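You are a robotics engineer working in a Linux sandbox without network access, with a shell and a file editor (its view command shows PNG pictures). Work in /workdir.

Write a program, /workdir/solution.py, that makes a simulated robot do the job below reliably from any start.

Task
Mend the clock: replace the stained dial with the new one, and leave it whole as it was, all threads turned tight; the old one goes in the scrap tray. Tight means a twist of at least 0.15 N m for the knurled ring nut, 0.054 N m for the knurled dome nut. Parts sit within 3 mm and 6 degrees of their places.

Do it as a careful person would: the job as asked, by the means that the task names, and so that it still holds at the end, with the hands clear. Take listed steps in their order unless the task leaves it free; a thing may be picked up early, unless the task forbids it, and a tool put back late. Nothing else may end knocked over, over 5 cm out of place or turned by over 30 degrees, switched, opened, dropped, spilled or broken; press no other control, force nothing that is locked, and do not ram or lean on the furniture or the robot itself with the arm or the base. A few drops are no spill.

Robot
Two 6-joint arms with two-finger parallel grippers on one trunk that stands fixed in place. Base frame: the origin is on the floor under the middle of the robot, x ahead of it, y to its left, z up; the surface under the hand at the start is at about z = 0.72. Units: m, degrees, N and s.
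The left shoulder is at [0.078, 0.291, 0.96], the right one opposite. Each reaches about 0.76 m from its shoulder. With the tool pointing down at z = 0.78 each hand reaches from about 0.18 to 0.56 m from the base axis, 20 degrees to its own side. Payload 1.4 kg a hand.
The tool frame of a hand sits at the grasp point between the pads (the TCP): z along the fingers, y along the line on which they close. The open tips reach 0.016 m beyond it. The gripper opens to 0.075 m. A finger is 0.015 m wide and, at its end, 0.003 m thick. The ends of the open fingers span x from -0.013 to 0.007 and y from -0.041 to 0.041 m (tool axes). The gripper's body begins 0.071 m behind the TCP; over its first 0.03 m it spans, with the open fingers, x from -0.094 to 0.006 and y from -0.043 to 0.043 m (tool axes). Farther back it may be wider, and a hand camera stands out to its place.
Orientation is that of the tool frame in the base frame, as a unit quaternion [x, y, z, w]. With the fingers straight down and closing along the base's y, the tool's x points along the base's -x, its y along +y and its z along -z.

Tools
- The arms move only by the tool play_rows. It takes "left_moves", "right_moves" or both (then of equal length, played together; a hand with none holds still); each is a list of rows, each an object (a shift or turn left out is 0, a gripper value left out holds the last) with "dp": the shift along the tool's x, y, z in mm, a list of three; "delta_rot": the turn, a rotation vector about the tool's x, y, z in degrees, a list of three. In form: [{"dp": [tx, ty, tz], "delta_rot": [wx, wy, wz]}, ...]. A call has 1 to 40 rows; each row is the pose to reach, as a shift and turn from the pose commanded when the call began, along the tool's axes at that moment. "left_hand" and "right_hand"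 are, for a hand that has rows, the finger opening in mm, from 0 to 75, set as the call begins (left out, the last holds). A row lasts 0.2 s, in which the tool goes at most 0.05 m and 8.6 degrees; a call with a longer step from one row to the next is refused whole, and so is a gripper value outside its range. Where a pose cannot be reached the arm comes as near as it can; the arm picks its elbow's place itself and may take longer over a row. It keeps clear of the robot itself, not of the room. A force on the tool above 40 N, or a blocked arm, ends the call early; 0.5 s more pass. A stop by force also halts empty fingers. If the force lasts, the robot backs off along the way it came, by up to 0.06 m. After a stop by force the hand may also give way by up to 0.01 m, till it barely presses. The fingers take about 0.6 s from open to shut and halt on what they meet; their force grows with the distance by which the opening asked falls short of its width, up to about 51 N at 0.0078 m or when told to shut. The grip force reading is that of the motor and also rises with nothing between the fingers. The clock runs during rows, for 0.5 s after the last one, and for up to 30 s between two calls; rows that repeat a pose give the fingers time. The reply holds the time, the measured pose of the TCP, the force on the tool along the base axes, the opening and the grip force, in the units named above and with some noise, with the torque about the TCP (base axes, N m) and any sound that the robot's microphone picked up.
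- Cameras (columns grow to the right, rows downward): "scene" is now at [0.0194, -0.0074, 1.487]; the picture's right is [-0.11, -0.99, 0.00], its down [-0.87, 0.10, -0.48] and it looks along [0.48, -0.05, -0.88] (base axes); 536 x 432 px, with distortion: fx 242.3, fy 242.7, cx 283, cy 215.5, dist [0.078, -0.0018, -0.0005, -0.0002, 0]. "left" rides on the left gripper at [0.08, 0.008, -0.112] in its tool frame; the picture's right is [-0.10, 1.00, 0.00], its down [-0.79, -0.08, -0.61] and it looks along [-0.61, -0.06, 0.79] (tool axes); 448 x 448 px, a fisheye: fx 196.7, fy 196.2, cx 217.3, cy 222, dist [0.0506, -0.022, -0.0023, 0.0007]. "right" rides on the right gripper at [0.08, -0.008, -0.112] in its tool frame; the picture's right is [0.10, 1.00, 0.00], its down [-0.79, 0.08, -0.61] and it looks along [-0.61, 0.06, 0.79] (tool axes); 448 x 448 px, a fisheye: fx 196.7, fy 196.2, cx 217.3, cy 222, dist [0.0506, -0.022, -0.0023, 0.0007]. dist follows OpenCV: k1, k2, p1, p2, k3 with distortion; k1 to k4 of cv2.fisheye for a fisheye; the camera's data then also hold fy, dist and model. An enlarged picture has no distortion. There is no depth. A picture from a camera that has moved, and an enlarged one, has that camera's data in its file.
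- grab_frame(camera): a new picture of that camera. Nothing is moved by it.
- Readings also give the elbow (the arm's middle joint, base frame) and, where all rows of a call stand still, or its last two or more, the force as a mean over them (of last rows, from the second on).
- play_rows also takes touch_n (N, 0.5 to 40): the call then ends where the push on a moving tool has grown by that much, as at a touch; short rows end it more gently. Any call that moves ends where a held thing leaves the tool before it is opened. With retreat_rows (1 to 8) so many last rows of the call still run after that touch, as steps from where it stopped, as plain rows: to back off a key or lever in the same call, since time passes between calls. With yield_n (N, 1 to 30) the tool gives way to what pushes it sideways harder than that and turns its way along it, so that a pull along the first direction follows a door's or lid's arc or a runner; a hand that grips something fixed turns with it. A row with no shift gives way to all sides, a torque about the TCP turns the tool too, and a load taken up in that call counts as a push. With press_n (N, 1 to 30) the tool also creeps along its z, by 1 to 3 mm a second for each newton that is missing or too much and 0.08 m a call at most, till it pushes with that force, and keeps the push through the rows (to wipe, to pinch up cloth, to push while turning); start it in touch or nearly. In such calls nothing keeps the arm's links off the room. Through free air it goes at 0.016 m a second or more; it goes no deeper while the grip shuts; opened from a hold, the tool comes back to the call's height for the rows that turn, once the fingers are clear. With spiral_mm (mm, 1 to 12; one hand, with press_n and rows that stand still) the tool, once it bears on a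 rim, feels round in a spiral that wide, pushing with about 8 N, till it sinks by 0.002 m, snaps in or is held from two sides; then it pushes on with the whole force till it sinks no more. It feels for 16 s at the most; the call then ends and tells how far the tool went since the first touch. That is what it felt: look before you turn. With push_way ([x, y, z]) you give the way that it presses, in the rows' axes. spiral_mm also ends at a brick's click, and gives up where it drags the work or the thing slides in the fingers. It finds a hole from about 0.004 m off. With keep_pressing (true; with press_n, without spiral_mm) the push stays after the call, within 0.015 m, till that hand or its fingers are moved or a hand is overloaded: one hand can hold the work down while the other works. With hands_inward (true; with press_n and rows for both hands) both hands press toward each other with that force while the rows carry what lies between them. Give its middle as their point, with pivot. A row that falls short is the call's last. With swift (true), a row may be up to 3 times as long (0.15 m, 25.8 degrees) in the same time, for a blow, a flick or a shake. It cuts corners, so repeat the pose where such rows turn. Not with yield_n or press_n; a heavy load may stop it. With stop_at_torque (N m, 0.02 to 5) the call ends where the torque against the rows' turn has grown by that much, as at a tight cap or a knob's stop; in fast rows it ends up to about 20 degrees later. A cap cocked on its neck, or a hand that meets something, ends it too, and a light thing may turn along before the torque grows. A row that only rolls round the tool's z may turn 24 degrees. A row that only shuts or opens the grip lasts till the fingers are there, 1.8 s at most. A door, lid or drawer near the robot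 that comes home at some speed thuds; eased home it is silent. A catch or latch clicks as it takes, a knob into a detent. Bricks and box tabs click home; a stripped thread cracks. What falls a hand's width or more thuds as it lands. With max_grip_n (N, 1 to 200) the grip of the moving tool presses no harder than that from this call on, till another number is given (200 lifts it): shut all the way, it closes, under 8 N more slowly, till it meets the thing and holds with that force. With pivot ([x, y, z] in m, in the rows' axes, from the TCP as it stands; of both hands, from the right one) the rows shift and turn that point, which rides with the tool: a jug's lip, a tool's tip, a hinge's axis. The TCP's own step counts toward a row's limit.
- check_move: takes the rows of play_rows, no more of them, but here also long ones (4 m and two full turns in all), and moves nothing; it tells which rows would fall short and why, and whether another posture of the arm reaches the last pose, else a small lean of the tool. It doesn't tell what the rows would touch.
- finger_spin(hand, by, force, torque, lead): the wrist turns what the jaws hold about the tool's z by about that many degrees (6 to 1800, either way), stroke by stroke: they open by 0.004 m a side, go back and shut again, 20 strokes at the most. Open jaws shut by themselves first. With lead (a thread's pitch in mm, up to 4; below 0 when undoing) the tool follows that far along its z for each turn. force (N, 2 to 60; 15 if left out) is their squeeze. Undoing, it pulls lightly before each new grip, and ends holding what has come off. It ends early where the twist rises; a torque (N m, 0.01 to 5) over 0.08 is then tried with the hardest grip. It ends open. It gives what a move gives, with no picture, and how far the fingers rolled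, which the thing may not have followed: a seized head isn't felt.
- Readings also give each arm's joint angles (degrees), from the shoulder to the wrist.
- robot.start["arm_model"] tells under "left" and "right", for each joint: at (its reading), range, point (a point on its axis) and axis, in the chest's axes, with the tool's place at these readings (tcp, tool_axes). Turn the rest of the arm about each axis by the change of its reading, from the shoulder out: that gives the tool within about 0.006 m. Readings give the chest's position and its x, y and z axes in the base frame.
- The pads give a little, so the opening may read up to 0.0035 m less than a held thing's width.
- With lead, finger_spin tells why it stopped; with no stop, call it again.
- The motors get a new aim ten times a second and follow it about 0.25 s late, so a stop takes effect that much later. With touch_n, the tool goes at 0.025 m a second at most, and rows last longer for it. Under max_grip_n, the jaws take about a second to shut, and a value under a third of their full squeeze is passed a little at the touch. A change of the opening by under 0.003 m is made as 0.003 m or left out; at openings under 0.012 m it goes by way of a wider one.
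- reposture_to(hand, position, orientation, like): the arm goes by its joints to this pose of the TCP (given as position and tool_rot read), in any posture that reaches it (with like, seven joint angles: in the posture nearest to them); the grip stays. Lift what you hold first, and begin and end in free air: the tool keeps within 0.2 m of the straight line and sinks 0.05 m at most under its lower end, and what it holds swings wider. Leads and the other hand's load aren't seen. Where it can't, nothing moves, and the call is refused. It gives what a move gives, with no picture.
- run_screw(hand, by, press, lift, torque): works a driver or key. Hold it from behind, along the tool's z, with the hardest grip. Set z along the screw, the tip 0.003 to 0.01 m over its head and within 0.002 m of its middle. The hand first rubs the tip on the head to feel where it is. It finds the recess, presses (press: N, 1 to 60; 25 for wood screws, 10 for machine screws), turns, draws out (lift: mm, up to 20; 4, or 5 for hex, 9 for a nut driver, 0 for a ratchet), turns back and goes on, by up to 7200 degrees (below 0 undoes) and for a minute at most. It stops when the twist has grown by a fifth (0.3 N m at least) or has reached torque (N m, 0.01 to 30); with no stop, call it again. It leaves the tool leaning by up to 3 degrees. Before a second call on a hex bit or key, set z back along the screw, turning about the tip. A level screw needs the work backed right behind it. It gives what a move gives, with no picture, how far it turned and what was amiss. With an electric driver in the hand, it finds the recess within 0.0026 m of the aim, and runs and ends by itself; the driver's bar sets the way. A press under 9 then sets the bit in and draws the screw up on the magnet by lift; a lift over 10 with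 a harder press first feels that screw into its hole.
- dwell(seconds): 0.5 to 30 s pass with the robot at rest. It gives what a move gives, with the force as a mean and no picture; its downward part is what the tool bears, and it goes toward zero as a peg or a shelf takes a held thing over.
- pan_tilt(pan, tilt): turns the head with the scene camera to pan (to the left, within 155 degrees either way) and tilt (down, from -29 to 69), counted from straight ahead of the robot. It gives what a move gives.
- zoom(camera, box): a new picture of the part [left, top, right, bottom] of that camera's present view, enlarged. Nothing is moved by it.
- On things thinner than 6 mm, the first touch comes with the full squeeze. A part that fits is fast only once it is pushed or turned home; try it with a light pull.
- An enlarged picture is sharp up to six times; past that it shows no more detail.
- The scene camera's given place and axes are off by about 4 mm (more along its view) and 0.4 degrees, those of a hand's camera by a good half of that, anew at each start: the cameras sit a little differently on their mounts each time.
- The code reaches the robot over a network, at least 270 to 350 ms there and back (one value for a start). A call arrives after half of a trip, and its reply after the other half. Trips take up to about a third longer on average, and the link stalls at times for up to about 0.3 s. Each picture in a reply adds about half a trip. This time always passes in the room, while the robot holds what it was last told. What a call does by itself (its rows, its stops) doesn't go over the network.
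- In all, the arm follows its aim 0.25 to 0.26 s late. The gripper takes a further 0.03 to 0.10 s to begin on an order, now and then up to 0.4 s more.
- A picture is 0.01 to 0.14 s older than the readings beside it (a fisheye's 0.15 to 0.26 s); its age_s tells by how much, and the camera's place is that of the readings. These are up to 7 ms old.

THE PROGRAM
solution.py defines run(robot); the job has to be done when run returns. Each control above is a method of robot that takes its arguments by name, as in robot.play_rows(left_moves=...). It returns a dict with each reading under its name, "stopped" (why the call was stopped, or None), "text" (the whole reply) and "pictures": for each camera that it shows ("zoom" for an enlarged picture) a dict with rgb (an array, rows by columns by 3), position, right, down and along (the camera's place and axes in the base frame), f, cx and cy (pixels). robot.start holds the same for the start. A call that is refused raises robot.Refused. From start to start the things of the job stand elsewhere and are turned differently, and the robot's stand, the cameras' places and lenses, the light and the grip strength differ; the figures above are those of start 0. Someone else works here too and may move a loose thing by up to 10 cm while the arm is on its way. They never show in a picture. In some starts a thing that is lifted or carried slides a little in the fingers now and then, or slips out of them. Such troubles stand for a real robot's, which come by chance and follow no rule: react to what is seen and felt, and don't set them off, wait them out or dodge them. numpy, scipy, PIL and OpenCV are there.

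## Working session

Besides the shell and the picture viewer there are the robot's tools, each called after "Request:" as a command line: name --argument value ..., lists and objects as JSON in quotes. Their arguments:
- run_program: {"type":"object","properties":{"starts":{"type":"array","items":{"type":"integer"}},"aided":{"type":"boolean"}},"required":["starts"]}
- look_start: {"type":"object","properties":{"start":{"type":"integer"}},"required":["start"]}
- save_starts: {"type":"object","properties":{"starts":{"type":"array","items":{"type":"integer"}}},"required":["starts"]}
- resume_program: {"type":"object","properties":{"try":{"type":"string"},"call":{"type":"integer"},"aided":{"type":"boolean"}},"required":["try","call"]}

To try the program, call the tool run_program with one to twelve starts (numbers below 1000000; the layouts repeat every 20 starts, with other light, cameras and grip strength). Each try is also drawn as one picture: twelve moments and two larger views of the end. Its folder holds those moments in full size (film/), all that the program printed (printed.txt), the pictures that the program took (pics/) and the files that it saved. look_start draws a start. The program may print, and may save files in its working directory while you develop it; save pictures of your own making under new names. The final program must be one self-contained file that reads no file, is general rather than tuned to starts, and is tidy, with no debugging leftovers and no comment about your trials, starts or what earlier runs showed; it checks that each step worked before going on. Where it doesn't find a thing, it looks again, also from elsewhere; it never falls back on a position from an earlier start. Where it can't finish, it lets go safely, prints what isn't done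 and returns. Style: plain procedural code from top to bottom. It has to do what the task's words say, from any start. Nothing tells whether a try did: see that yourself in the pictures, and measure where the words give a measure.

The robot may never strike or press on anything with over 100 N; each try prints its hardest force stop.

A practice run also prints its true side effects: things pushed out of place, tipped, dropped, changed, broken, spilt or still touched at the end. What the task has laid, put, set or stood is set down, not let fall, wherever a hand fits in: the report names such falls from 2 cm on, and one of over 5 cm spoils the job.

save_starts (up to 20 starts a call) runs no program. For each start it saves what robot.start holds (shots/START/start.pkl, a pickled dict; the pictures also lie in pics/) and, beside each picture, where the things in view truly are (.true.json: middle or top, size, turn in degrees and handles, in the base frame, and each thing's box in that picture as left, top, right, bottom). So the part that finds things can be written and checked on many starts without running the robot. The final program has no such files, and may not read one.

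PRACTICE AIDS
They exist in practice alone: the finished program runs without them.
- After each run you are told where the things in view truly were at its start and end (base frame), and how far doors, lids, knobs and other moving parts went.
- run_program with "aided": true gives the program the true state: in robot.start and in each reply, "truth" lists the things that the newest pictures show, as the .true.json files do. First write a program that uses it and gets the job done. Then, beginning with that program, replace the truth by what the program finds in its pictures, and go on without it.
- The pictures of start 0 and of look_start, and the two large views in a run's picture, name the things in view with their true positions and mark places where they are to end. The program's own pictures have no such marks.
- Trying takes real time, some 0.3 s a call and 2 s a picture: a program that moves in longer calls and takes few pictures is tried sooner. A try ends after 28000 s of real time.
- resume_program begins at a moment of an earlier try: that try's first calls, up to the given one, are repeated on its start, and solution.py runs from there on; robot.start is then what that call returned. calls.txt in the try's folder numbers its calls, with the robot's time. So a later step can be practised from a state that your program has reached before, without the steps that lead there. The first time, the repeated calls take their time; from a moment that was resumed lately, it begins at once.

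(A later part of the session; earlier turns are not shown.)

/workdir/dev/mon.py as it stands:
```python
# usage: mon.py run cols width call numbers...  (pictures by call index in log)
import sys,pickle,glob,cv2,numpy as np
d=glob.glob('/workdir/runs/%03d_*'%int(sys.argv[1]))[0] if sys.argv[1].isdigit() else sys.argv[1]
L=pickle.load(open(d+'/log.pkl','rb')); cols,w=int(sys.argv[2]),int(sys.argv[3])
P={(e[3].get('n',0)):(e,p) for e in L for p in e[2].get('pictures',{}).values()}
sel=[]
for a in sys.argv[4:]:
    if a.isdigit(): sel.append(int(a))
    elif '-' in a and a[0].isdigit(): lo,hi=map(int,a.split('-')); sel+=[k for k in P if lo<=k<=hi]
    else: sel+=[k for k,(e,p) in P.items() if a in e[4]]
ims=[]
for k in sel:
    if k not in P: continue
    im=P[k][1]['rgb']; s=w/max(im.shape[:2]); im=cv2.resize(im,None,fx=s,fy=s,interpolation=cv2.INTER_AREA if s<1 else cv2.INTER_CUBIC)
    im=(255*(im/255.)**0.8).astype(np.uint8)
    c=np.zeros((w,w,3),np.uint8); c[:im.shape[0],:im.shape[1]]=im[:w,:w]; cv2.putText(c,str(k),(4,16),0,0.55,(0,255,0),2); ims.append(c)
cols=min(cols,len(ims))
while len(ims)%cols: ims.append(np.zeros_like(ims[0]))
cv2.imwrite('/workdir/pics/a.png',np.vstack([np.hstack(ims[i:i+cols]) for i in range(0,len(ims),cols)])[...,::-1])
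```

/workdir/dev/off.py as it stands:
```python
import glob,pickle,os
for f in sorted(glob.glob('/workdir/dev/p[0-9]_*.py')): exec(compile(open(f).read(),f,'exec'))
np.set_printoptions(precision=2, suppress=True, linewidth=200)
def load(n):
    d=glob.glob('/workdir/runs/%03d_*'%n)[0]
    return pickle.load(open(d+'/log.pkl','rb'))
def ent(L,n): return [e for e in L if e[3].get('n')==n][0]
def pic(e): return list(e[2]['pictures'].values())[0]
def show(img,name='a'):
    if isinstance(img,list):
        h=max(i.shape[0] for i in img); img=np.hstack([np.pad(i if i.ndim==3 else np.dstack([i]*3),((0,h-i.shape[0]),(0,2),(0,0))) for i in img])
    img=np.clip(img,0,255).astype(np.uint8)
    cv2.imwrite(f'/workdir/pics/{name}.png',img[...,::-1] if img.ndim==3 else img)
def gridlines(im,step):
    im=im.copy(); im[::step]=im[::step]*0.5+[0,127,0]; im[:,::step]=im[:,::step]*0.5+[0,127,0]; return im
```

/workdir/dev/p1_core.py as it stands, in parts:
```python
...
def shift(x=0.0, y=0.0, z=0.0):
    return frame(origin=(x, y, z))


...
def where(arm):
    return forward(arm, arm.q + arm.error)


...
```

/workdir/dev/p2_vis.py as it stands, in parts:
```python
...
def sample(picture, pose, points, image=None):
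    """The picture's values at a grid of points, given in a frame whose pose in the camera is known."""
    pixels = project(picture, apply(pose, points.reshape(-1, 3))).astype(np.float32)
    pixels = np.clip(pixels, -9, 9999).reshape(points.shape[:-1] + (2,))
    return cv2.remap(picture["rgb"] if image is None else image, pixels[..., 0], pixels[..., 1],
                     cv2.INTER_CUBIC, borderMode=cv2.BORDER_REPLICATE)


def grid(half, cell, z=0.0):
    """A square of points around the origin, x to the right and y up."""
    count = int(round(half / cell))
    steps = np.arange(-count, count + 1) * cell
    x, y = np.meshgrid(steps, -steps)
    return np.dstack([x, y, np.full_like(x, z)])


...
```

Request:
run_program --starts '[2,0]' --aided true

```text
start 2: the program crashed; ended at 668 s after 263 calls; force stops 0; side effects: none; picture: runs/016_start2/film.png
truly, at the start (base frame, m): new dial middle [0.442, 0.132, 0.727], turned 98.0 degrees; knurled ring nut middle [0.42, -0.09, 0.757], turned -90.0 degrees; hour hand middle [0.432, -0.09, 0.765], turned -90.0 degrees; minute hand middle [0.439, -0.09, 0.774], turned -90.0 degrees; knurled dome nut middle [0.42, -0.09, 0.784], turned -90.0 degrees; stained dial middle [0.42, -0.09, 0.757], turned -90.0 degrees; scrap tray top [0.49, -0.35, 0.724], turned -90.0 degrees; onyx clock case middle [0.414, -0.09, 0.752], turned -90.0 degrees; scrap tray middle [0.49, -0.35, 0.734], turned -90.0 degrees; rose attar vial middle [0.41, 0.395, 0.75], turned -78.0 degrees; leaflet middle [0.691, 0.013, 0.853], turned -85.0 degrees; round gem middle [0.42, -0.56, 0.726], turned -90.0 degrees; khus attar vial middle [0.36, 0.475, 0.75], turned -55.0 degrees
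truly, at the end (base frame, m): new dial middle [0.442, 0.132, 0.727], turned 98.0 degrees; knurled ring nut middle [0.41, -0.094, 0.757], turned -89.0 degrees; hour hand middle [0.281, -0.084, 0.724], turned -91.0 degrees; minute hand middle [0.313, -0.203, 0.724], turned -89.0 degrees; knurled dome nut middle [0.289, -0.135, 0.726], turned -19.0 degrees; stained dial middle [0.41, -0.094, 0.757], turned -90.0 degrees; scrap tray top [0.49, -0.35, 0.724], turned -90.0 degrees; onyx clock case middle [0.404, -0.094, 0.752], turned -90.0 degrees; khus attar vial middle [0.36, 0.475, 0.75], turned -55.0 degrees; rose attar vial middle [0.41, 0.395, 0.75], turned -78.0 degrees; scrap tray middle [0.49, -0.35, 0.734], turned -90.0 degrees; leaflet middle [0.691, 0.013, 0.853], turned -85.0 degrees; jasmine attar vial middle [0.49, 0.475, 0.75], turned -110.0 degrees; attar gift stand middle [0.44, 0.655, 0.732], turned -90.0 degrees
16, -0.094] yaw -89.0 tilt 0 z 0.753
turned n218 t529 [-1.5 -1.2 11.4] tilt [-0.6 -0.2] gap 7.8 F [2.9, 2.4, -1.0] T -0.08 lag6 -0.3 19 11.8 [0.416, -0.094] yaw -89.0 tilt 0 z 0.753
turned n220 t539 [-1.4 -0.9 12.8] tilt [-0.5 -0.5] gap 7.8 F [2.4, 1.4, -0.1] T -0.09 lag6 -0.8 20 9.6 [0.416, -0.094] yaw -89.0 tilt 0 z 0.753
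turned n226 t554 [-2.6 -1.8 13.2] tilt [-0.3 -0.4] gap 7.8 F [4.3, 2.7, -3.2] T -0.07 lag6 -1.1 21 11.1 [0.416, -0.094] yaw -89.0 tilt 0 z 0.753
turned n229 t566 [-2.9 -2.5 12.1] tilt [-0.4 -0.8] gap 7.8 F [1.4, 2.0, -0.2] T -0.08 lag6 -0.8 22 13.4 [0.416, -0.095] yaw -89.0 tilt 0 z 0.753
turned n234 t581 [-2.4 -1.8 15.2] tilt [-0.5 -0.8] gap 7.6 F [2.3, 2.9, -0.6] T -0.07 lag6 -0.6 23 13.6 [0.416, -0.095] yaw -89.0 tilt 0 z 0.753
turned n240 t596 [-1.7 -0.9 14.4] tilt [-0.3 -0.5] gap 7.8 F [3.7, 2.8, -2.2] T -0.08 lag6 -0.8 24 13.0 [0.415, -0.095] yaw -89.0 tilt 0 z 0.753
   [244 play_rows t=609] ['stopped in row 18 (right hand): the held thing left the tool; the commanded pose is now the measured one']
turned n244 t609 [ 1.1  1.  16.5] tilt [-0.5 -0.3] gap 0.0 F [-0.4, -0.1, 0.4] T -0.01 lag6 0.0 25 12.5 [0.415, -0.095] yaw -89.0 tilt 0 z 0.753
   [248 play_rows t=621] ['stopped in row 14 (right hand): the held thing left the tool; the commanded pose is now the measured one']
turned n248 t621 [-1.8 -0.3 16.2] tilt [-0.3  0.2] gap 0.0 F [1.6, 0.5, -0.3] T -0.07 lag6 0.0 26 14.7 [0.41, -0.094] yaw -89.0 tilt 0 z 0.753
turned n256 t639 [-1.6 -0.9 14.3] tilt [-0.5 -0.5] gap 7.8 F [2.6, 1.7, -0.5] T -0.09 lag6 -0.8 27 15.2 [0.41, -0.094] yaw -89.0 tilt 0 z 0.753
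turned n260 t653 [-1.5 -0.8 16.2] tilt [-0.6 -0.2] gap 7.6 F [5.0, 3.2, -4.3] T -0.06 lag6 -0.2 28 15.2 [0.41, -0.094] yaw -89.0 tilt 0 z 0.753
turned n262 t663 [-2.3 -2.  15.9] tilt [-0.5 -0.5] gap 7.6 F [2.3, 0.7, 0.2] T -0.1 lag6 -0.7 29 15.3 [0.41, -0.094] yaw -89.0 tilt 0 z 0.753
Traceback (most recent call last):
  File "solution.py", line 792, in run
    try: main(robot)
         ~~~~^^^^^^^
  File "solution.py", line 819, in main
    (unscrew if p.lead else pull)(p); park(p)
    ~~~~~~~~~~~~~~~~~~~~~~~~~~~~~^^^
  File "solution.py", line 726, in unscrew
    raise Trouble("the %s does not come off" % part.name)
<run_path>.Trouble: the ring nut does not come off

start 0: the program ran to its end; ended at 427 s after 183 calls; force stops 0; side effects: none; picture: runs/016_start0/film.png
truly, at the start (base frame, m): new dial middle [0.619, 0.126, 0.727], turned -58.0 degrees; knurled ring nut middle [0.481, 0.028, 0.757], turned -135.0 degrees; minute hand middle [0.494, 0.015, 0.774], turned -135.0 degrees; stained dial middle [0.481, 0.028, 0.757], turned -135.0 degrees; scrap tray top [0.346, -0.205, 0.724], turned -135.0 degrees; scrap tray middle [0.346, -0.205, 0.734], turned -135.0 degrees; onyx clock case middle [0.477, 0.032, 0.752], turned -135.0 degrees; round gem middle [0.148, -0.304, 0.726], turned -135.0 degrees; square gem middle [0.148, -0.403, 0.726], turned -155.0 degrees
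truly, at the end (base frame, m): new dial middle [0.619, 0.126, 0.727], turned -58.0 degrees; knurled ring nut middle [0.345, -0.029, 0.724], turned -112.0 degrees; hour hand middle [0.424, 0.147, 0.724], turned -134.0 degrees; minute hand middle [0.335, 0.045, 0.724], turned -135.0 degrees; knurled dome nut middle [0.385, 0.101, 0.726], turned -111.0 degrees; stained dial middle [0.481, 0.028, 0.757], turned -135.0 degrees; scrap tray top [0.346, -0.205, 0.724], turned -135.0 degrees; onyx clock case middle [0.476, 0.033, 0.752], turned -135.0 degrees; square gem middle [0.148, -0.403, 0.726], turned -155.0 degrees; round gem middle [0.148, -0.304, 0.726], turned -135.0 degrees; scrap tray middle [0.346, -0.205, 0.734], turned -135.0 degrees; leaflet middle [0.743, -0.093, 0.853], turned -135.0 degrees; necklace setting block middle [-0.043, -0.495, 0.736], turned -135.0 degrees; leaflet middle [0.204, -0.742, 0.853], turned -135.0 degrees
 0.3 11.1] tilt [0.2 7.8] gap 14.8 F [1.5, -1.2, -5.5] T -0.01 lag6 -0.0 16 9.6
pull n107 t234 [ 0.2 -0.1 11.5] tilt [0.3 7.7] gap 14.8 F [-0.6, -0.1, -10.1] T -0.04 lag6 -0.1 22 9.6
   [108 play_rows t=236] ['heard: pop']
pull n108 t236 [-0.6  4.9 40.9] tilt [-0.   9.1] gap 14.8 F [3.7, -2.1, -0.4] T -0.04 lag6 -0.2 28 9.6
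down n113 t245 [ -38.7 -146.8  -36.1] tilt [-0.   7.7] gap 14.8 F [0.1, 0.4, 6.0] T 0.02 lag6 -0.8 [0.424, 0.147] yaw -134.0 tilt 0 z 0.72
parked n118 t250 [ -39.7 -144.9   -7.2] tilt [-0.1  8.2] gap 29.9 F [0.2, -1.1, -2.5] T 0.01 lag6 -0.6 [0.424, 0.147] yaw -134.0 tilt 0 z 0.72
== checkpoint ring call 119
turned n126 t267 [ 0.7 -0.7  1.7] tilt [-6.7 -4.1] gap 22.9 F [0.6, -2.4, -3.8] T -0.05 lag6 0.3 0 2.3 [0.481, 0.028] yaw 74.0 tilt 0 z 0.754
turned n130 t281 [ 0.7 -0.9  1.7] tilt [-6.3 -4.1] gap 22.9 F [-2.7, 1.0, -3.4] T -0.05 lag6 0.4 1 2.6 [0.48, 0.028] yaw -76.0 tilt 0 z 0.754
turned n134 t294 [ 0.3 -1.   2.1] tilt [-6.6 -4.1] gap 22.9 F [5.2, -4.6, -2.3] T -0.05 lag6 0.2 2 2.7 [0.48, 0.028] yaw 134.0 tilt 0 z 0.755
turned n137 t305 [ 0.2 -0.9  4.1] tilt [-6.6 -4.1] gap 22.9 F [7.7, -5.5, -3.0] T -0.06 lag6 0.4 3 3.0 [0.48, 0.029] yaw -17.0 tilt 0 z 0.755
turned n139 t316 [-0.3 -1.6  2.7] tilt [-6.5 -4.4] gap 22.9 F [5.8, -3.6, -2.7] T -0.09 lag6 0.3 4 2.6 [0.48, 0.029] yaw -168.0 tilt 0 z 0.756
turned n142 t327 [ 1.1 -0.9  4. ] tilt [-6.3 -4.6] gap 22.9 F [3.3, -2.6, -3.0] T -0.07 lag6 0.5 5 3.0 [0.48, 0.029] yaw 41.0 tilt 0 z 0.756
turned n150 t345 [ 0.1 -1.5  6.8] tilt [-6.5 -4.7] gap 22.9 F [2.9, -2.4, -3.3] T -0.05 lag6 0.8 6 6.0 [0.48, 0.029] yaw -109.0 tilt 0 z 0.757
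turned n155 t361 [ 1.5 -1.   5.3] tilt [-6.2 -4.6] gap 22.9 F [1.6, -2.1, -2.8] T -0.09 lag6 0.3 7 4.1 [0.48, 0.028] yaw 100.0 tilt 0 z 0.758
turned n161 t378 [ 1.1 -0.7  7.6] tilt [-6.3 -4.1] gap 22.9 F [6.4, -5.2, -2.7] T -0.06 lag6 0.2 8 6.6 [0.48, 0.028] yaw -51.0 tilt 0 z 0.758
turned n165 t391 [ 3.  -0.9  5.5] tilt [-6.1 -4.3] gap 22.9 F [8.5, -5.2, -4.6] T -0.04 lag6 0.2 9 6.2 [0.48, 0.028] yaw 158.0 tilt 0 z 0.759
turned n168 t403 [ 0.3  0.9 14.8] tilt [-6.7 -3.9] gap 22.7 F [6.0, -4.5, -1.0] T -0.05 lag6 0.3 10 6.1 [0.482, 0.028] yaw 8.0 tilt 0 z 0.767
down n174 t416 [132.3 -64.2 -33.9] tilt [0.  8.1] gap 22.7 F [-0.9, 1.1, 3.2] T 0.02 lag6 0.1 [0.345, -0.029] yaw -112.0 tilt 1 z 0.72
parked n179 t421 [132.2 -62.9  -5.7] tilt [0.1 8. ] gap 37.6 F [-1.1, 0.8, -0.9] T 0.01 lag6 0.2 [0.345, -0.029] yaw -112.0 tilt 0 z 0.72
== checkpoint bare call 180
```

```bash
cd /workdir; for d in runs/016*; do echo $d; cat $d/printed.txt | cut -c1-190; done
```

```text
runs/016_start0
left 8 (-90, 120) [array([ 0.02, -0.13]), array([ 0.09, -0.15]), array([-0.04, -0.15]), array([ 0.13, -0.06])]
eye True
== checkpoint dome call 9
turned n16 t29 [ 0.8 -1.7 22.7] tilt [-6.7 -4.6] gap 13.0 F [-0.5, -0.3, -2.1] T -0.07 lag6 0.3 0 26.7 [0.481, 0.028] yaw 75.0 tilt 0 z 0.778
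turned n23 t48 [ 0.9 -1.3 26.9] tilt [-6.5 -4.6] gap 13.0 F [4.6, -3.0, -1.4] T -0.06 lag6 -0.5 1 25.9 [0.481, 0.028] yaw -75.0 tilt 0 z 0.779
turned n27 t62 [ 0.1 -1.7 26.5] tilt [-6.8 -4.8] gap 13.0 F [-0.1, -1.1, -4.8] T -0.05 lag6 0.3 2 28.9 [0.481, 0.028] yaw 135.0 tilt 0 z 0.779
turned n30 t72 [ 1.8 -0.5 29.9] tilt [-6.4 -4.5] gap 13.0 F [-1.8, 0.4, -1.5] T -0.02 lag6 0.2 3 29.1 [0.481, 0.028] yaw -15.0 tilt 0 z 0.78
turned n32 t83 [ 1.2 -0.5 27.8] tilt [-6.4 -4.2] gap 13.0 F [7.0, -4.9, -3.3] T -0.04 lag6 0.2 4 28.8 [0.481, 0.028] yaw -165.0 tilt 0 z 0.78
turned n34 t93 [ 0.5 -0.9 29.2] tilt [-6.6 -4.4] gap 13.0 F [8.2, -5.5, -2.4] T -0.05 lag6 0.3 5 29.1 [0.481, 0.028] yaw 44.0 tilt 0 z 0.78
turned n45 t114 [ 2.9 -1.3 24.1] tilt [-5.9 -4.7] gap 13.0 F [7.3, -5.9, -3.6] T -0.09 lag6 0.1 6 28.2 [0.481, 0.028] yaw -106.0 tilt 0 z 0.781
turned n48 t126 [ 4.  -0.4 29.2] tilt [-5.9 -4.2] gap 13.0 F [3.1, -3.9, -2.5] T -0.07 lag6 0.4 7 31.0 [0.481, 0.028] yaw 104.0 tilt 0 z 0.781
turned n51 t138 [ 5.4  0.1 30.4] tilt [-5.7 -4.3] gap 13.0 F [-1.5, -1.4, -3.3] T -0.05 lag6 0.3 8 31.5 [0.481, 0.028] yaw -48.0 tilt 0 z 0.782
turned n56 t151 [ 0.7 -0.6 31. ] tilt [-6.4 -4.4] gap 13.0 F [7.0, -4.3, -0.8] T -0.06 lag6 0.1 9 29.3 [0.481, 0.028] yaw 160.0 tilt 0 z 0.782
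turned n58 t161 [ 0.8  0.2 40.4] tilt [-6.6 -4.3] gap 13.0 F [-1.2, 0.8, -2.1] T 0.0 lag6 0.1 10 30.6 [0.481, 0.027] yaw 10.0 tilt 1 z 0.792
down n64 t174 [  18.3 -133.6  -34.5] tilt [-0.   8.2] gap 13.0 F [1.1, -0.4, 2.5] T 0.0 lag6 -0.8 [0.385, 0.101] yaw -111.0 tilt 1 z 0.72
parked n69 t180 [  16.2 -132.3   -3.7] tilt [-0.1  8.3] gap 27.9 F [-0.6, -0.5, -1.3] T -0.03 lag6 -0.4 [0.385, 0.101] yaw -111.0 tilt 0 z 0.72
== checkpoint minute call 70
   [83 play_rows t=200] ['heard: pop']
pull n83 t200 [-0.8  1.9 33.4] tilt [0.  8.2] gap 11.9 F [-0.4, 0.3, -2.8] T 0.02 lag6 -0.0 10 16.7
down n88 t210 [  89.6 -149.4  -35.9] tilt [-0.1  8.5] gap 11.9 F [-0.3, 0.3, 3.9] T -0.03 lag6 0.3 [0.335, 0.045] yaw -135.0 tilt 1 z 0.721
parked n93 t215 [  85.8 -147.4   -3.9] tilt [-0.9  8.6] gap 26.8 F [-0.6, -0.1, -1.5] T 0.01 lag6 0.4 [0.335, 0.045] yaw -135.0 tilt 0 z 0.72
== checkpoint hour call 94
pull n105 t232 [-0.2  0.8 10.8] tilt [0.2 7.9] gap 14.8 F [1.6, 0.2, -5.0] T -0.01 lag6 -0.0 10 9.6
pull n106 t233 [-0.3  0.3 11.1] tilt [0.2 7.8] gap 14.8 F [1.5, -1.2, -5.5] T -0.01 lag6 -0.0 16 9.6
pull n107 t234 [ 0.2 -0.1 11.5] tilt [0.3 7.7] gap 14.8 F [-0.6, -0.1, -10.1] T -0.04 lag6 -0.1 22 9.6
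   [108 play_rows t=236] ['heard: pop']
pull n108 t236 [-0.6  4.9 40.9] tilt [-0.   9.1] gap 14.8 F [3.7, -2.1, -0.4] T -0.04 lag6 -0.2 28 9.6
down n113 t245 [ -38.7 -146.8  -36.1] tilt [-0.   7.7] gap 14.8 F [0.1, 0.4, 6.0] T 0.02 lag6 -0.8 [0.424, 0.147] yaw -134.0 tilt 0 z 0.72
parked n118 t250 [ -39.7 -144.9   -7.2] tilt [-0.1  8.2] gap 29.9 F [0.2, -1.1, -2.5] T 0.01 lag6 -0.6 [0.424, 0.147] yaw -134.0 tilt 0 z 0.72
== checkpoint ring call 119
turned n126 t267 [ 0.7 -0.7  1.7] tilt [-6.7 -4.1] gap 22.9 F [0.6, -2.4, -3.8] T -0.05 lag6 0.3 0 2.3 [0.481, 0.028] yaw 74.0 tilt 0 z 0.754
turned n130 t281 [ 0.7 -0.9  1.7] tilt [-6.3 -4.1] gap 22.9 F [-2.7, 1.0, -3.4] T -0.05 lag6 0.4 1 2.6 [0.48, 0.028] yaw -76.0 tilt 0 z 0.754
turned n134 t294 [ 0.3 -1.   2.1] tilt [-6.6 -4.1] gap 22.9 F [5.2, -4.6, -2.3] T -0.05 lag6 0.2 2 2.7 [0.48, 0.028] yaw 134.0 tilt 0 z 0.755
turned n137 t305 [ 0.2 -0.9  4.1] tilt [-6.6 -4.1] gap 22.9 F [7.7, -5.5, -3.0] T -0.06 lag6 0.4 3 3.0 [0.48, 0.029] yaw -17.0 tilt 0 z 0.755
turned n139 t316 [-0.3 -1.6  2.7] tilt [-6.5 -4.4] gap 22.9 F [5.8, -3.6, -2.7] T -0.09 lag6 0.3 4 2.6 [0.48, 0.029] yaw -168.0 tilt 0 z 0.756
turned n142 t327 [ 1.1 -0.9  4. ] tilt [-6.3 -4.6] gap 22.9 F [3.3, -2.6, -3.0] T -0.07 lag6 0.5 5 3.0 [0.48, 0.029] yaw 41.0 tilt 0 z 0.756
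turned n150 t345 [ 0.1 -1.5  6.8] tilt [-6.5 -4.7] gap 22.9 F [2.9, -2.4, -3.3] T -0.05 lag6 0.8 6 6.0 [0.48, 0.029] yaw -109.0 tilt 0 z 0.757
turned n155 t361 [ 1.5 -1.   5.3] tilt [-6.2 -4.6] gap 22.9 F [1.6, -2.1, -2.8] T -0.09 lag6 0.3 7 4.1 [0.48, 0.028] yaw 100.0 tilt 0 z 0.758
turned n161 t378 [ 1.1 -0.7  7.6] tilt [-6.3 -4.1] gap 22.9 F [6.4, -5.2, -2.7] T -0.06 lag6 0.2 8 6.6 [0.48, 0.028] yaw -51.0 tilt 0 z 0.758
turned n165 t391 [ 3.  -0.9  5.5] tilt [-6.1 -4.3] gap 22.9 F [8.5, -5.2, -4.6] T -0.04 lag6 0.2 9 6.2 [0.48, 0.028] yaw 158.0 tilt 0 z 0.759
turned n168 t403 [ 0.3  0.9 14.8] tilt [-6.7 -3.9] gap 22.7 F [6.0, -4.5, -1.0] T -0.05 lag6 0.3 10 6.1 [0.482, 0.028] yaw 8.0 tilt 0 z 0.767
down n174 t416 [132.3 -64.2 -33.9] tilt [0.  8.1] gap 22.7 F [-0.9, 1.1, 3.2] T 0.02 lag6 0.1 [0.345, -0.029] yaw -112.0 tilt 1 z 0.72
parked n179 t421 [132.2 -62.9  -5.7] tilt [0.1 8. ] gap 37.6 F [-1.1, 0.8, -0.9] T 0.01 lag6 0.2 [0.345, -0.029] yaw -112.0 tilt 0 z 0.72
== checkpoint bare call 180
runs/016_start2
right 0 (-78, 138) [array([ 0.04, -0.13]), array([ 0.11, -0.12]), array([-0.02, -0.14]), array([ 0.12, -0.02])]
eye True
== checkpoint dome call 9
turned n16 t28 [-2.6 -1.6 27.7] tilt [-0.5 -0.2] gap 12.8 F [1.5, 0.0, -1.9] T -0.06 lag6 -0.8 0 27.2 [0.42, -0.09] yaw 122.0 tilt 0 z 0.778
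turned n21 t43 [-0.7 -0.4 27.8] tilt [-0.1 -0.4] gap 12.8 F [0.9, 1.2, -1.6] T -0.04 lag6 0.2 1 28.9 [0.42, -0.09] yaw -24.0 tilt 0 z 0.779
turned n24 t55 [-1.6 -1.3 31.3] tilt [-0.2 -0.4] gap 12.8 F [2.7, 2.4, -0.9] T -0.02 lag6 -0.3 2 28.7 [0.42, -0.09] yaw -170.0 tilt 0 z 0.779
turned n28 t67 [-1.6 -1.2 28.6] tilt [ 0.1 -0.7] gap 13.0 F [2.9, 2.5, -2.9] T -0.08 lag6 -0.6 3 27.6 [0.42, -0.09] yaw 44.0 tilt 0 z 0.78
turned n32 t80 [ 0.1  0.2 30.2] tilt [-0.4 -0.5] gap 13.0 F [2.4, 0.6, -3.3] T -0.07 lag6 0.0 4 28.4 [0.42, -0.09] yaw -98.0 tilt 0 z 0.78
turned n35 t92 [-2.3 -1.2 31.4] tilt [-0.3 -0.3] gap 12.8 F [2.7, 2.3, -3.6] T -0.04 lag6 -0.4 5 28.4 [0.42, -0.09] yaw 120.0 tilt 0 z 0.78
turned n42 t109 [-1.4 -0.5 31.9] tilt [-0.2 -0.2] gap 12.8 F [3.5, 2.9, -0.6] T -0.04 lag6 -0.5 6 30.0 [0.42, -0.09] yaw -25.0 tilt 0 z 0.781
turned n45 t120 [-1.7 -1.1 32. ] tilt [-0.2 -0.4] gap 12.8 F [2.9, 2.2, -2.2] T -0.04 lag6 -0.2 7 29.2 [0.42, -0.09] yaw -171.0 tilt 0 z 0.781
turned n50 t135 [-1.7 -0.8 33. ] tilt [-0.2 -0. ] gap 12.8 F [4.6, 2.7, -3.8] T -0.03 lag6 -0.3 8 30.9 [0.42, -0.09] yaw 43.0 tilt 0 z 0.782
turned n54 t147 [ 0.6  1.2 32.8] tilt [ 0.  -0.2] gap 13.0 F [1.6, -0.2, -2.3] T -0.06 lag6 -0.1 9 30.8 [0.42, -0.09] yaw -100.0 tilt 0 z 0.782
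turned n56 t158 [ 1.   1.4 39.6] tilt [0.2 0.3] gap 12.8 F [3.9, 2.5, -1.2] T -0.06 lag6 -0.2 10 30.5 [0.42, -0.092] yaw 116.0 tilt 0 z 0.789
down n62 t170 [  42.9 -131.7  -33.8] tilt [ 0.2 -0.1] gap 12.8 F [-0.4, -0.1, 6.8] T -0.02 lag6 0.6 [0.289, -0.135] yaw -19.0 tilt 0 z 0.72
parked n67 t176 [  41.4 -130.1   -5.9] tilt [-0.1  0.4] gap 27.8 F [0.4, -0.2, -0.4] T 0.01 lag6 0.6 [0.289, -0.135] yaw -19.0 tilt 0 z 0.72
== checkpoint minute call 68
   [81 play_rows t=194] ['heard: pop']
pull n81 t194 [-0.4 -0.6 28.6] tilt [ 0.3 -0.4] gap 11.8 F [-0.8, -0.8, -0.3] T -0.05 lag6 -0.3 10 19.0
down n86 t204 [ 113.4 -117.6  -32.4] tilt [-0.2 -0.5] gap 11.8 F [-1.2, -0.6, 10.0] T -0.03 lag6 -0.2 [0.313, -0.203] yaw -89.0 tilt 0 z 0.72
parked n91 t209 [ 113.  -114.3   -5.4] tilt [-0.2 -0.1] gap 26.8 F [0.1, 0.6, -2.1] T 0.0 lag6 -0.2 [0.313, -0.203] yaw -89.0 tilt 0 z 0.72
== checkpoint hour call 92
pull n103 t225 [ 0.3 -0.7 11.8] tilt [ 0.3 -0.1] gap 14.8 F [0.3, 0.7, -4.4] T 0.01 lag6 0.2 10 9.7
pull n104 t226 [ 0.6 -0.7 12.2] tilt [ 0.3 -0.1] gap 14.8 F [-0.3, 0.7, -6.2] T 0.01 lag6 0.2 16 9.7
pull n105 t227 [ 0.7 -0.6 12.5] tilt [ 0.3 -0.1] gap 14.8 F [-1.2, 1.5, -8.5] T 0.03 lag6 0.2 22 9.7
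   [106 play_rows t=229] ['heard: pop']
pull n106 t229 [-0.1  2.4 34.6] tilt [-0.   0.5] gap 14.8 F [-1.4, -0.5, -1.4] T 0.03 lag6 0.3 28 9.7
   [111 play_rows t=236] ["right hand out of reach, approached as far as the arm can: row 3 (row 3: the arm would meet the robot's body; short by 0.004 m and 0.0 degrees)"]
down n111 t236 [ -13.2 -148.8  -24.1] tilt [ 0.5 -0.4] gap 14.8 F [0.2, -0.6, 0.5] T 0.01 lag6 0.0 [0.28, -0.084] yaw -90.0 tilt 1 z 0.726
parked n116 t241 [ -15.5 -144.7  -12.5] tilt [ 0.1 -0.3] gap 29.8 F [-0.2, -0.7, -0.4] T -0.03 lag6 -0.4 [0.281, -0.084] yaw -91.0 tilt 0 z 0.72
== checkpoint ring call 117
   [128 play_rows t=260] ['stopped in row 12 (right hand): the held thing left the tool; the commanded pose is now the measured one']
turned n128 t260 [-0.2 15.3  2.1] tilt [0. 3.] gap 0.0 F [0.1, 0.4, -0.1] T -0.04 lag6 0.0 0 0.3 [0.419, -0.09] yaw -90.0 tilt 0 z 0.753
turned n131 t273 [0.1 0.9 4.9] tilt [-0.   0.2] gap 22.4 F [2.5, 1.5, -0.8] T -0.21 lag6 -1.8 1 3.2 [0.419, -0.09] yaw -90.0 tilt 0 z 0.753
   [135 play_rows t=286] ['stopped in row 16 (right hand): the held thing left the tool; the commanded pose is now the measured one']
turned n135 t286 [-12.3   5.    4. ] tilt [-2.3  1.5] gap 0.0 F [-2.6, 1.4, -0.5] T -0.09 lag6 0.0 2 3.7 [0.419, -0.091] yaw -90.0 tilt 0 z 0.753
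   [141 play_rows t=301] ['stopped in row 17 (right hand): the held thing left the tool; the commanded pose is now the measured one']
turned n141 t301 [-8.8 -0.3 10.3] tilt [-1.1  0.6] gap 0.2 F [0.3, 0.4, 0.4] T 0.02 lag6 0.0 3 2.7 [0.419, -0.091] yaw -90.0 tilt 0 z 0.753
   [144 play_rows t=314] ['stopped in row 17 (right hand): the held thing left the tool; the commanded pose is now the measured one']
turned n144 t314 [-14.2   3.7   6.2] tilt [-3.   1.1] gap 0.0 F [0.6, 0.4, -0.1] T -0.03 lag6 0.0 4 5.1 [0.419, -0.092] yaw -89.0 tilt 0 z 0.753
   [148 play_rows t=328] ['stopped in row 17 (right hand): the held thing left the tool; the commanded pose is now the measured one']
turned n148 t328 [-11.5   3.3   8.6] tilt [-2.1  0.9] gap 0.0 F [-0.7, 0.6, -0.3] T -0.01 lag6 0.0 5 4.2 [0.418, -0.093] yaw -89.0 tilt 0 z 0.753
   [154 play_rows t=342] ['stopped in row 13 (right hand): the held thing left the tool; the commanded pose is now the measured one']
turned n154 t342 [-1.7  5.2  8.9] tilt [-0.7  1.2] gap 0.0 F [0.2, 0.2, 0.4] T -0.01 lag6 0.0 6 4.4 [0.418, -0.093] yaw -89.0 tilt 0 z 0.753
   [158 play_rows t=355] ['stopped in row 11 (right hand): the held thing left the tool; the commanded pose is now the measured one']
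turned n158 t355 [1.5 2.4 9.9] tilt [0.5 0.4] gap 7.4 F [-0.3, 0.8, -1.5] T 0.06 lag6 0.0 7 4.5 [0.418, -0.092] yaw -89.0 tilt 0 z 0.753
   [162 play_rows t=369] ['stopped in row 13 (right hand): the held thing left the tool; the commanded pose is now the measured one']
turned n162 t369 [0.1 4.8 9.7] tilt [-0.5  0.5] gap 0.0 F [-0.1, 0.1, -0.4] T -0.01 lag6 0.0 8 7.1 [0.417, -0.092] yaw -89.0 tilt 0 z 0.753
   [168 play_rows t=385] ['stopped in row 15 (right hand): the held thing left the tool; the commanded pose is now the measured one']
turned n168 t385 [-10.4   8.9   8.1] tilt [-2.5  2. ] gap 0.0 F [0.4, -0.7, 0.3] T 0.03 lag6 0.0 9 6.0 [0.417, -0.093] yaw -89.0 tilt 0 z 0.753
   [171 play_rows t=396] ['stopped in row 14 (right hand): the held thing left the tool; the commanded pose is now the measured one']
turned n171 t396 [-7.1 11.5  7.4] tilt [-1.5  2.4] gap 0.0 F [-0.4, 0.3, 0.1] T 0.02 lag6 0.0 10 7.9 [0.416, -0.093] yaw -89.0 tilt 0 z 0.753
   [175 play_rows t=411] ['stopped in row 13 (right hand): the held thing left the tool; the commanded pose is now the measured one']
turned n175 t411 [-0.8  3.8 11.6] tilt [-0.   0.3] gap 0.0 F [0.1, -0.3, 0.1] T 0.02 lag6 0.0 11 7.4 [0.416, -0.093] yaw -89.0 tilt 0 z 0.753
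   [187 play_rows t=432] ['stopped in row 9 (right hand): the held thing left the tool; the commanded pose is now the measured one']
turned n187 t432 [ 2.  -3.2  8.1] tilt [ 0.2 -0.7] gap 7.6 F [0.3, 0.4, 0.9] T -0.02 lag6 0.0 12 7.8 [0.416, -0.093] yaw -89.0 tilt 0 z 0.753
turned n191 t447 [-1.  -0.3 11.1] tilt [-0.5  0.1] gap 7.8 F [1.3, 0.6, -0.8] T -0.12 lag6 -0.6 13 7.1 [0.416, -0.093] yaw -89.0 tilt 0 z 0.753
   [195 play_rows t=458] ['stopped in row 8 (right hand): the held thing left the tool; the commanded pose is now the measured one']
turned n195 t458 [ 2.8 -1.7  8.7] tilt [ 0.2 -0.7] gap 7.6 F [1.6, 1.3, 0.7] T 0.05 lag6 0.0 14 7.9 [0.416, -0.093] yaw -89.0 tilt 0 z 0.753
turned n203 t477 [-1.7 -0.2 11.8] tilt [-0.3  0.2] gap 7.8 F [2.7, 1.5, -2.5] T -0.11 lag6 -0.8 15 7.7 [0.416, -0.094] yaw -89.0 tilt 0 z 0.753
turned n207 t491 [-0.6  0.5 11.8] tilt [-0.4 -0.1] gap 7.6 F [4.3, 3.2, -3.7] T -0.06 lag6 -0.3 16 8.0 [0.416, -0.094] yaw -89.0 tilt 0 z 0.753
turned n211 t504 [-0.8 -0.6 10.8] tilt [-0.3 -0.4] gap 7.6 F [2.3, 1.8, -2.2] T -0.11 lag6 -0.1 17 10.7 [0.416, -0.094] yaw -89.0 tilt 0 z 0.753
turned n215 t517 [-1.6 -0.8 11.6] tilt [-0.1 -0.6] gap 7.8 F [2.2, 2.9, -1.2] T -0.08 lag6 -0.6 18 10.5 [0.416, -0.094] yaw -89.0 tilt 0 z 0.753
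turned n218 t529 [-1.5 -1.2 11.4] tilt [-0.6 -0.2] gap 7.8 F [2.9, 2.4, -1.0] T -0.08 lag6 -0.3 19 11.8 [0.416, -0.094] yaw -89.0 tilt 0 z 0.753
turned n220 t539 [-1.4 -0.9 12.8] tilt [-0.5 -0.5] gap 7.8 F [2.4, 1.4, -0.1] T -0.09 lag6 -0.8 20 9.6 [0.416, -0.094] yaw -89.0 tilt 0 z 0.753
turned n226 t554 [-2.6 -1.8 13.2] tilt [-0.3 -0.4] gap 7.8 F [4.3, 2.7, -3.2] T -0.07 lag6 -1.1 21 11.1 [0.416, -0.094] yaw -89.0 tilt 0 z 0.753
turned n229 t566 [-2.9 -2.5 12.1] tilt [-0.4 -0.8] gap 7.8 F [1.4, 2.0, -0.2] T -0.08 lag6 -0.8 22 13.4 [0.416, -0.095] yaw -89.0 tilt 0 z 0.753
turned n234 t581 [-2.4 -1.8 15.2] tilt [-0.5 -0.8] gap 7.6 F [2.3, 2.9, -0.6] T -0.07 lag6 -0.6 23 13.6 [0.416, -0.095] yaw -89.0 tilt 0 z 0.753
turned n240 t596 [-1.7 -0.9 14.4] tilt [-0.3 -0.5] gap 7.8 F [3.7, 2.8, -2.2] T -0.08 lag6 -0.8 24 13.0 [0.415, -0.095] yaw -89.0 tilt 0 z 0.753
   [244 play_rows t=609] ['stopped in row 18 (right hand): the held thing left the tool; the commanded pose is now the measured one']
turned n244 t609 [ 1.1  1.  16.5] tilt [-0.5 -0.3] gap 0.0 F [-0.4, -0.1, 0.4] T -0.01 lag6 0.0 25 12.5 [0.415, -0.095] yaw -89.0 tilt 0 z 0.753
   [248 play_rows t=621] ['stopped in row 14 (right hand): the held thing left the tool; the commanded pose is now the measured one']
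turned n248 t621 [-1.8 -0.3 16.2] tilt [-0.3  0.2] gap 0.0 F [1.6, 0.5, -0.3] T -0.07 lag6 0.0 26 14.7 [0.41, -0.094] yaw -89.0 tilt 0 z 0.753
turned n256 t639 [-1.6 -0.9 14.3] tilt [-0.5 -0.5] gap 7.8 F [2.6, 1.7, -0.5] T -0.09 lag6 -0.8 27 15.2 [0.41, -0.094] yaw -89.0 tilt 0 z 0.753
turned n260 t653 [-1.5 -0.8 16.2] tilt [-0.6 -0.2] gap 7.6 F [5.0, 3.2, -4.3] T -0.06 lag6 -0.2 28 15.2 [0.41, -0.094] yaw -89.0 tilt 0 z 0.753
turned n262 t663 [-2.3 -2.  15.9] tilt [-0.5 -0.5] gap 7.6 F [2.3, 0.7, 0.2] T -0.1 lag6 -0.7 29 15.3 [0.41, -0.094] yaw -89.0 tilt 0 z 0.753
Traceback (most recent call last):
  File "solution.py", line 792, in run
    try: main(robot)
         ~~~~^^^^^^^
  File "solution.py", line 819, in main
    (unscrew if p.lead else pull)(p); park(p)
    ~~~~~~~~~~~~~~~~~~~~~~~~~~~~~^^^
  File "solution.py", line 726, in unscrew
    raise Trouble("the %s does not come off" % part.name)
<run_path>.Trouble: the ring nut does not come off
```

```bash
cd /workdir; python3 dev/mon.py runs/016_start0 4 340 park 183; cp pics/a.png pics/b.png; python3 dev/mon.py runs/016_start2 4 340 park 121-133
```

```text
(no output)
```

View /workdir/pics/a.png

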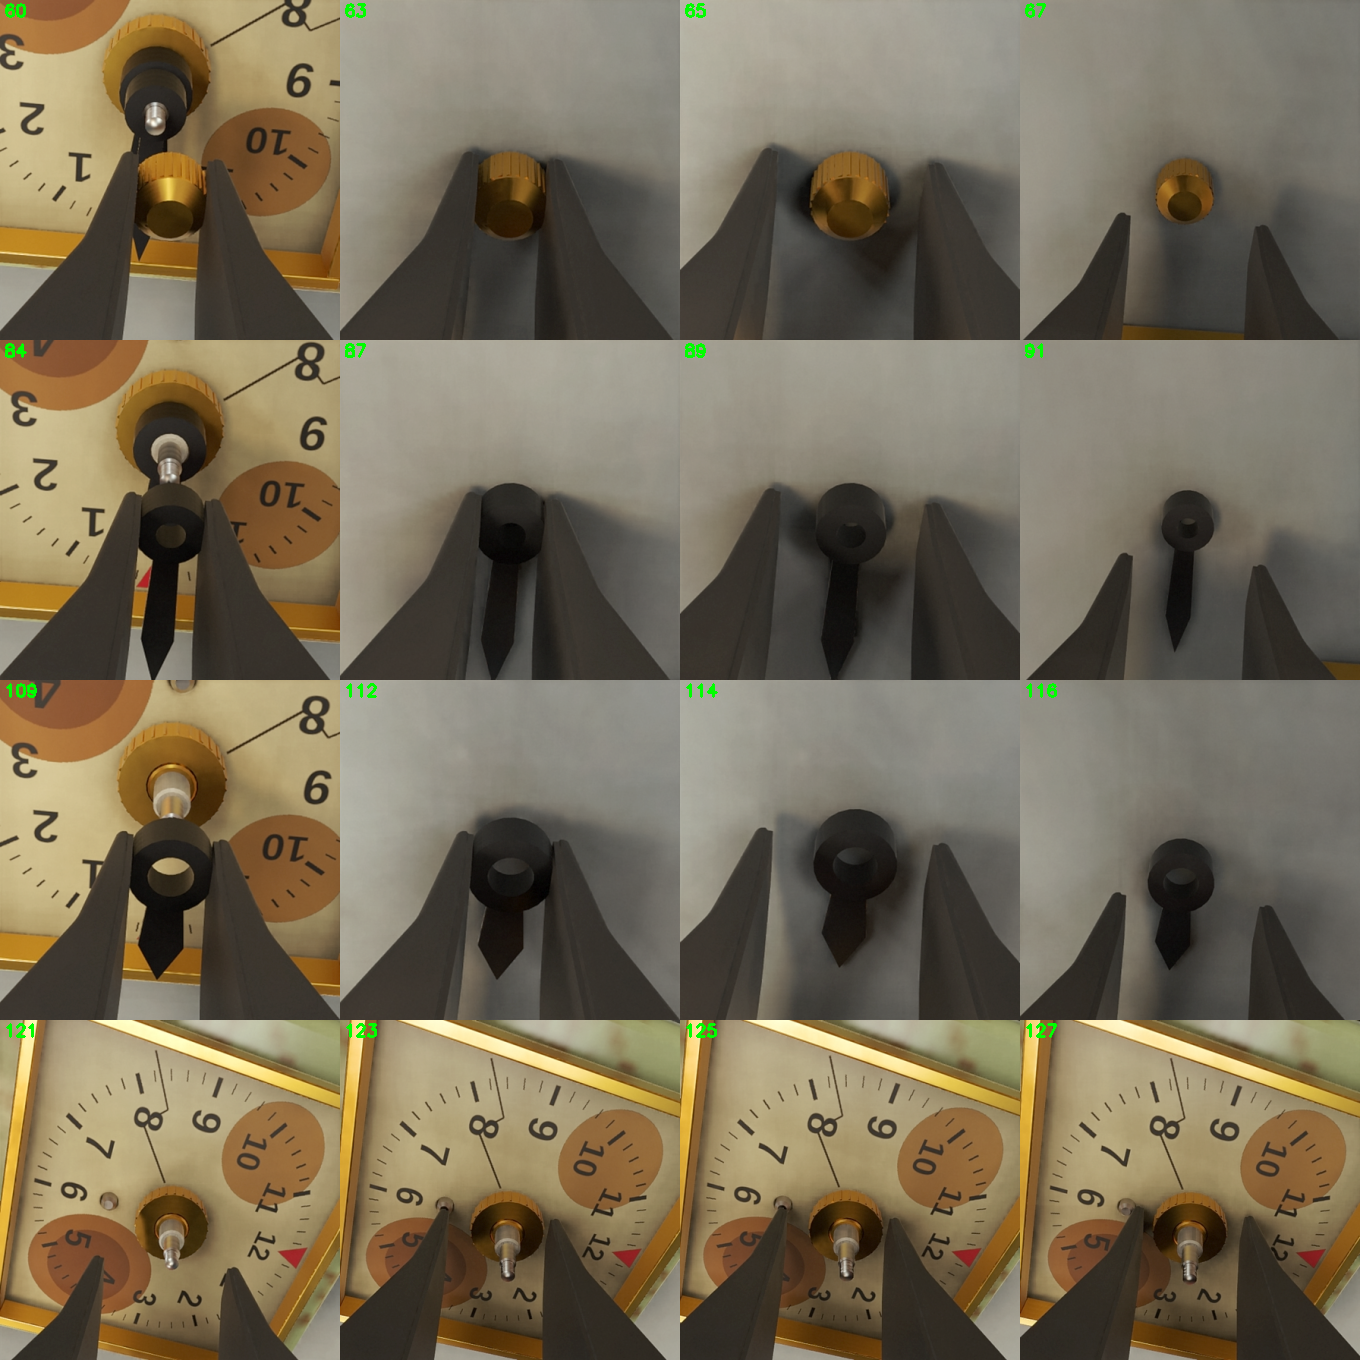

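View /workdir/pics/b.png

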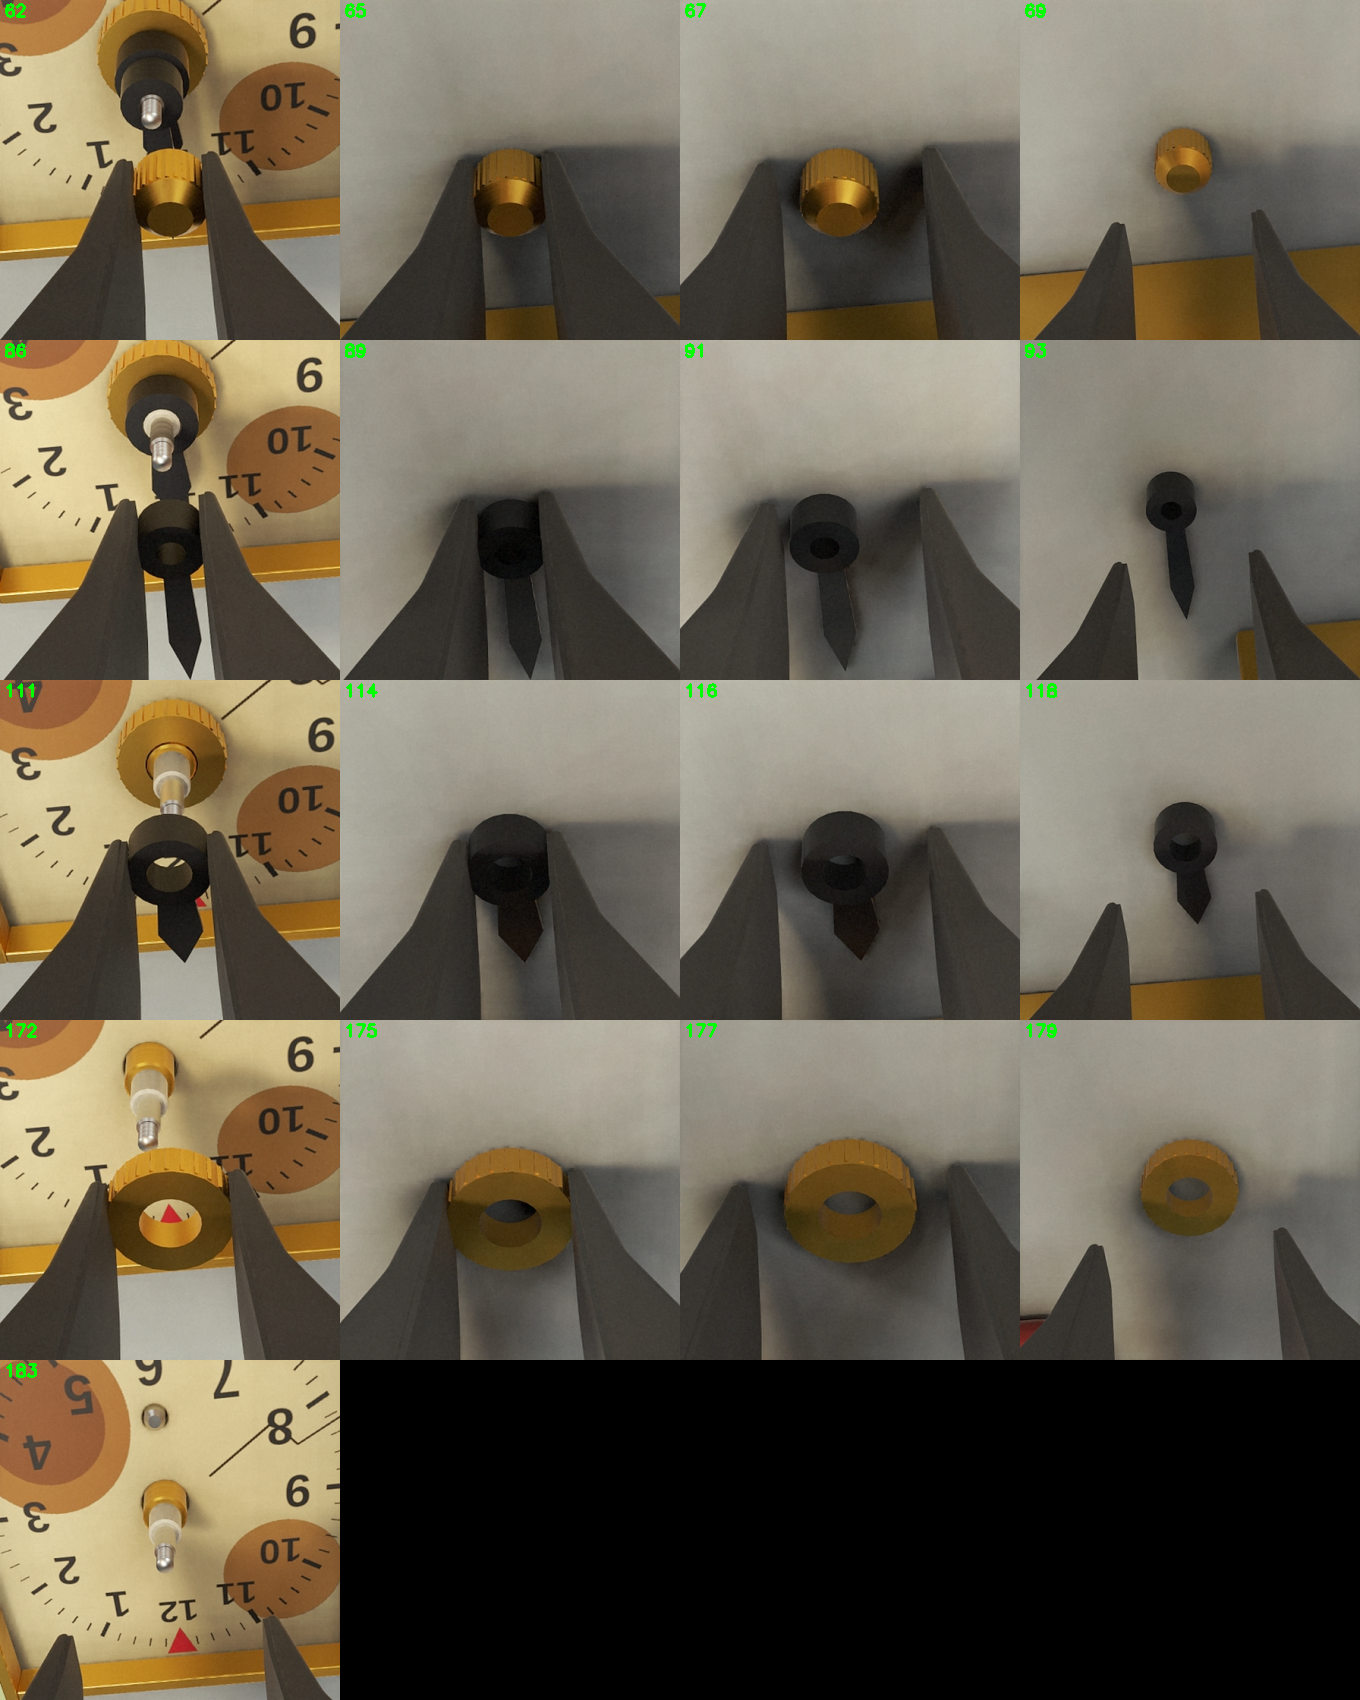

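```bash
cd /workdir/dev; cat > a9.py <<'EOF'
from off import *
def loadd(d): return pickle.load(open('/workdir/runs/'+d+'/log.pkl','rb'))
L=loadd('016_start0'); ims=[]
for n,k,z in ((69,0,0.012),(93,1,0.001),(118,2,0.001),(179,3,0.007)):
    e=ent(L,n); s=e[3]; arm=s['arm']; part=s['parts'][k]
    pose=inv(where(arm)@arm.eye)@part.spot
    im=sample(pic(e),pose@shift(0,0.015,z),grid(0.035,0.0001))[:,170:-170]
    im=(255*(im/255.)**0.6)
    ims.append(gridlines(im,50))
show(ims)
EOF
python3 a9.py
```

```text
(no output)
```

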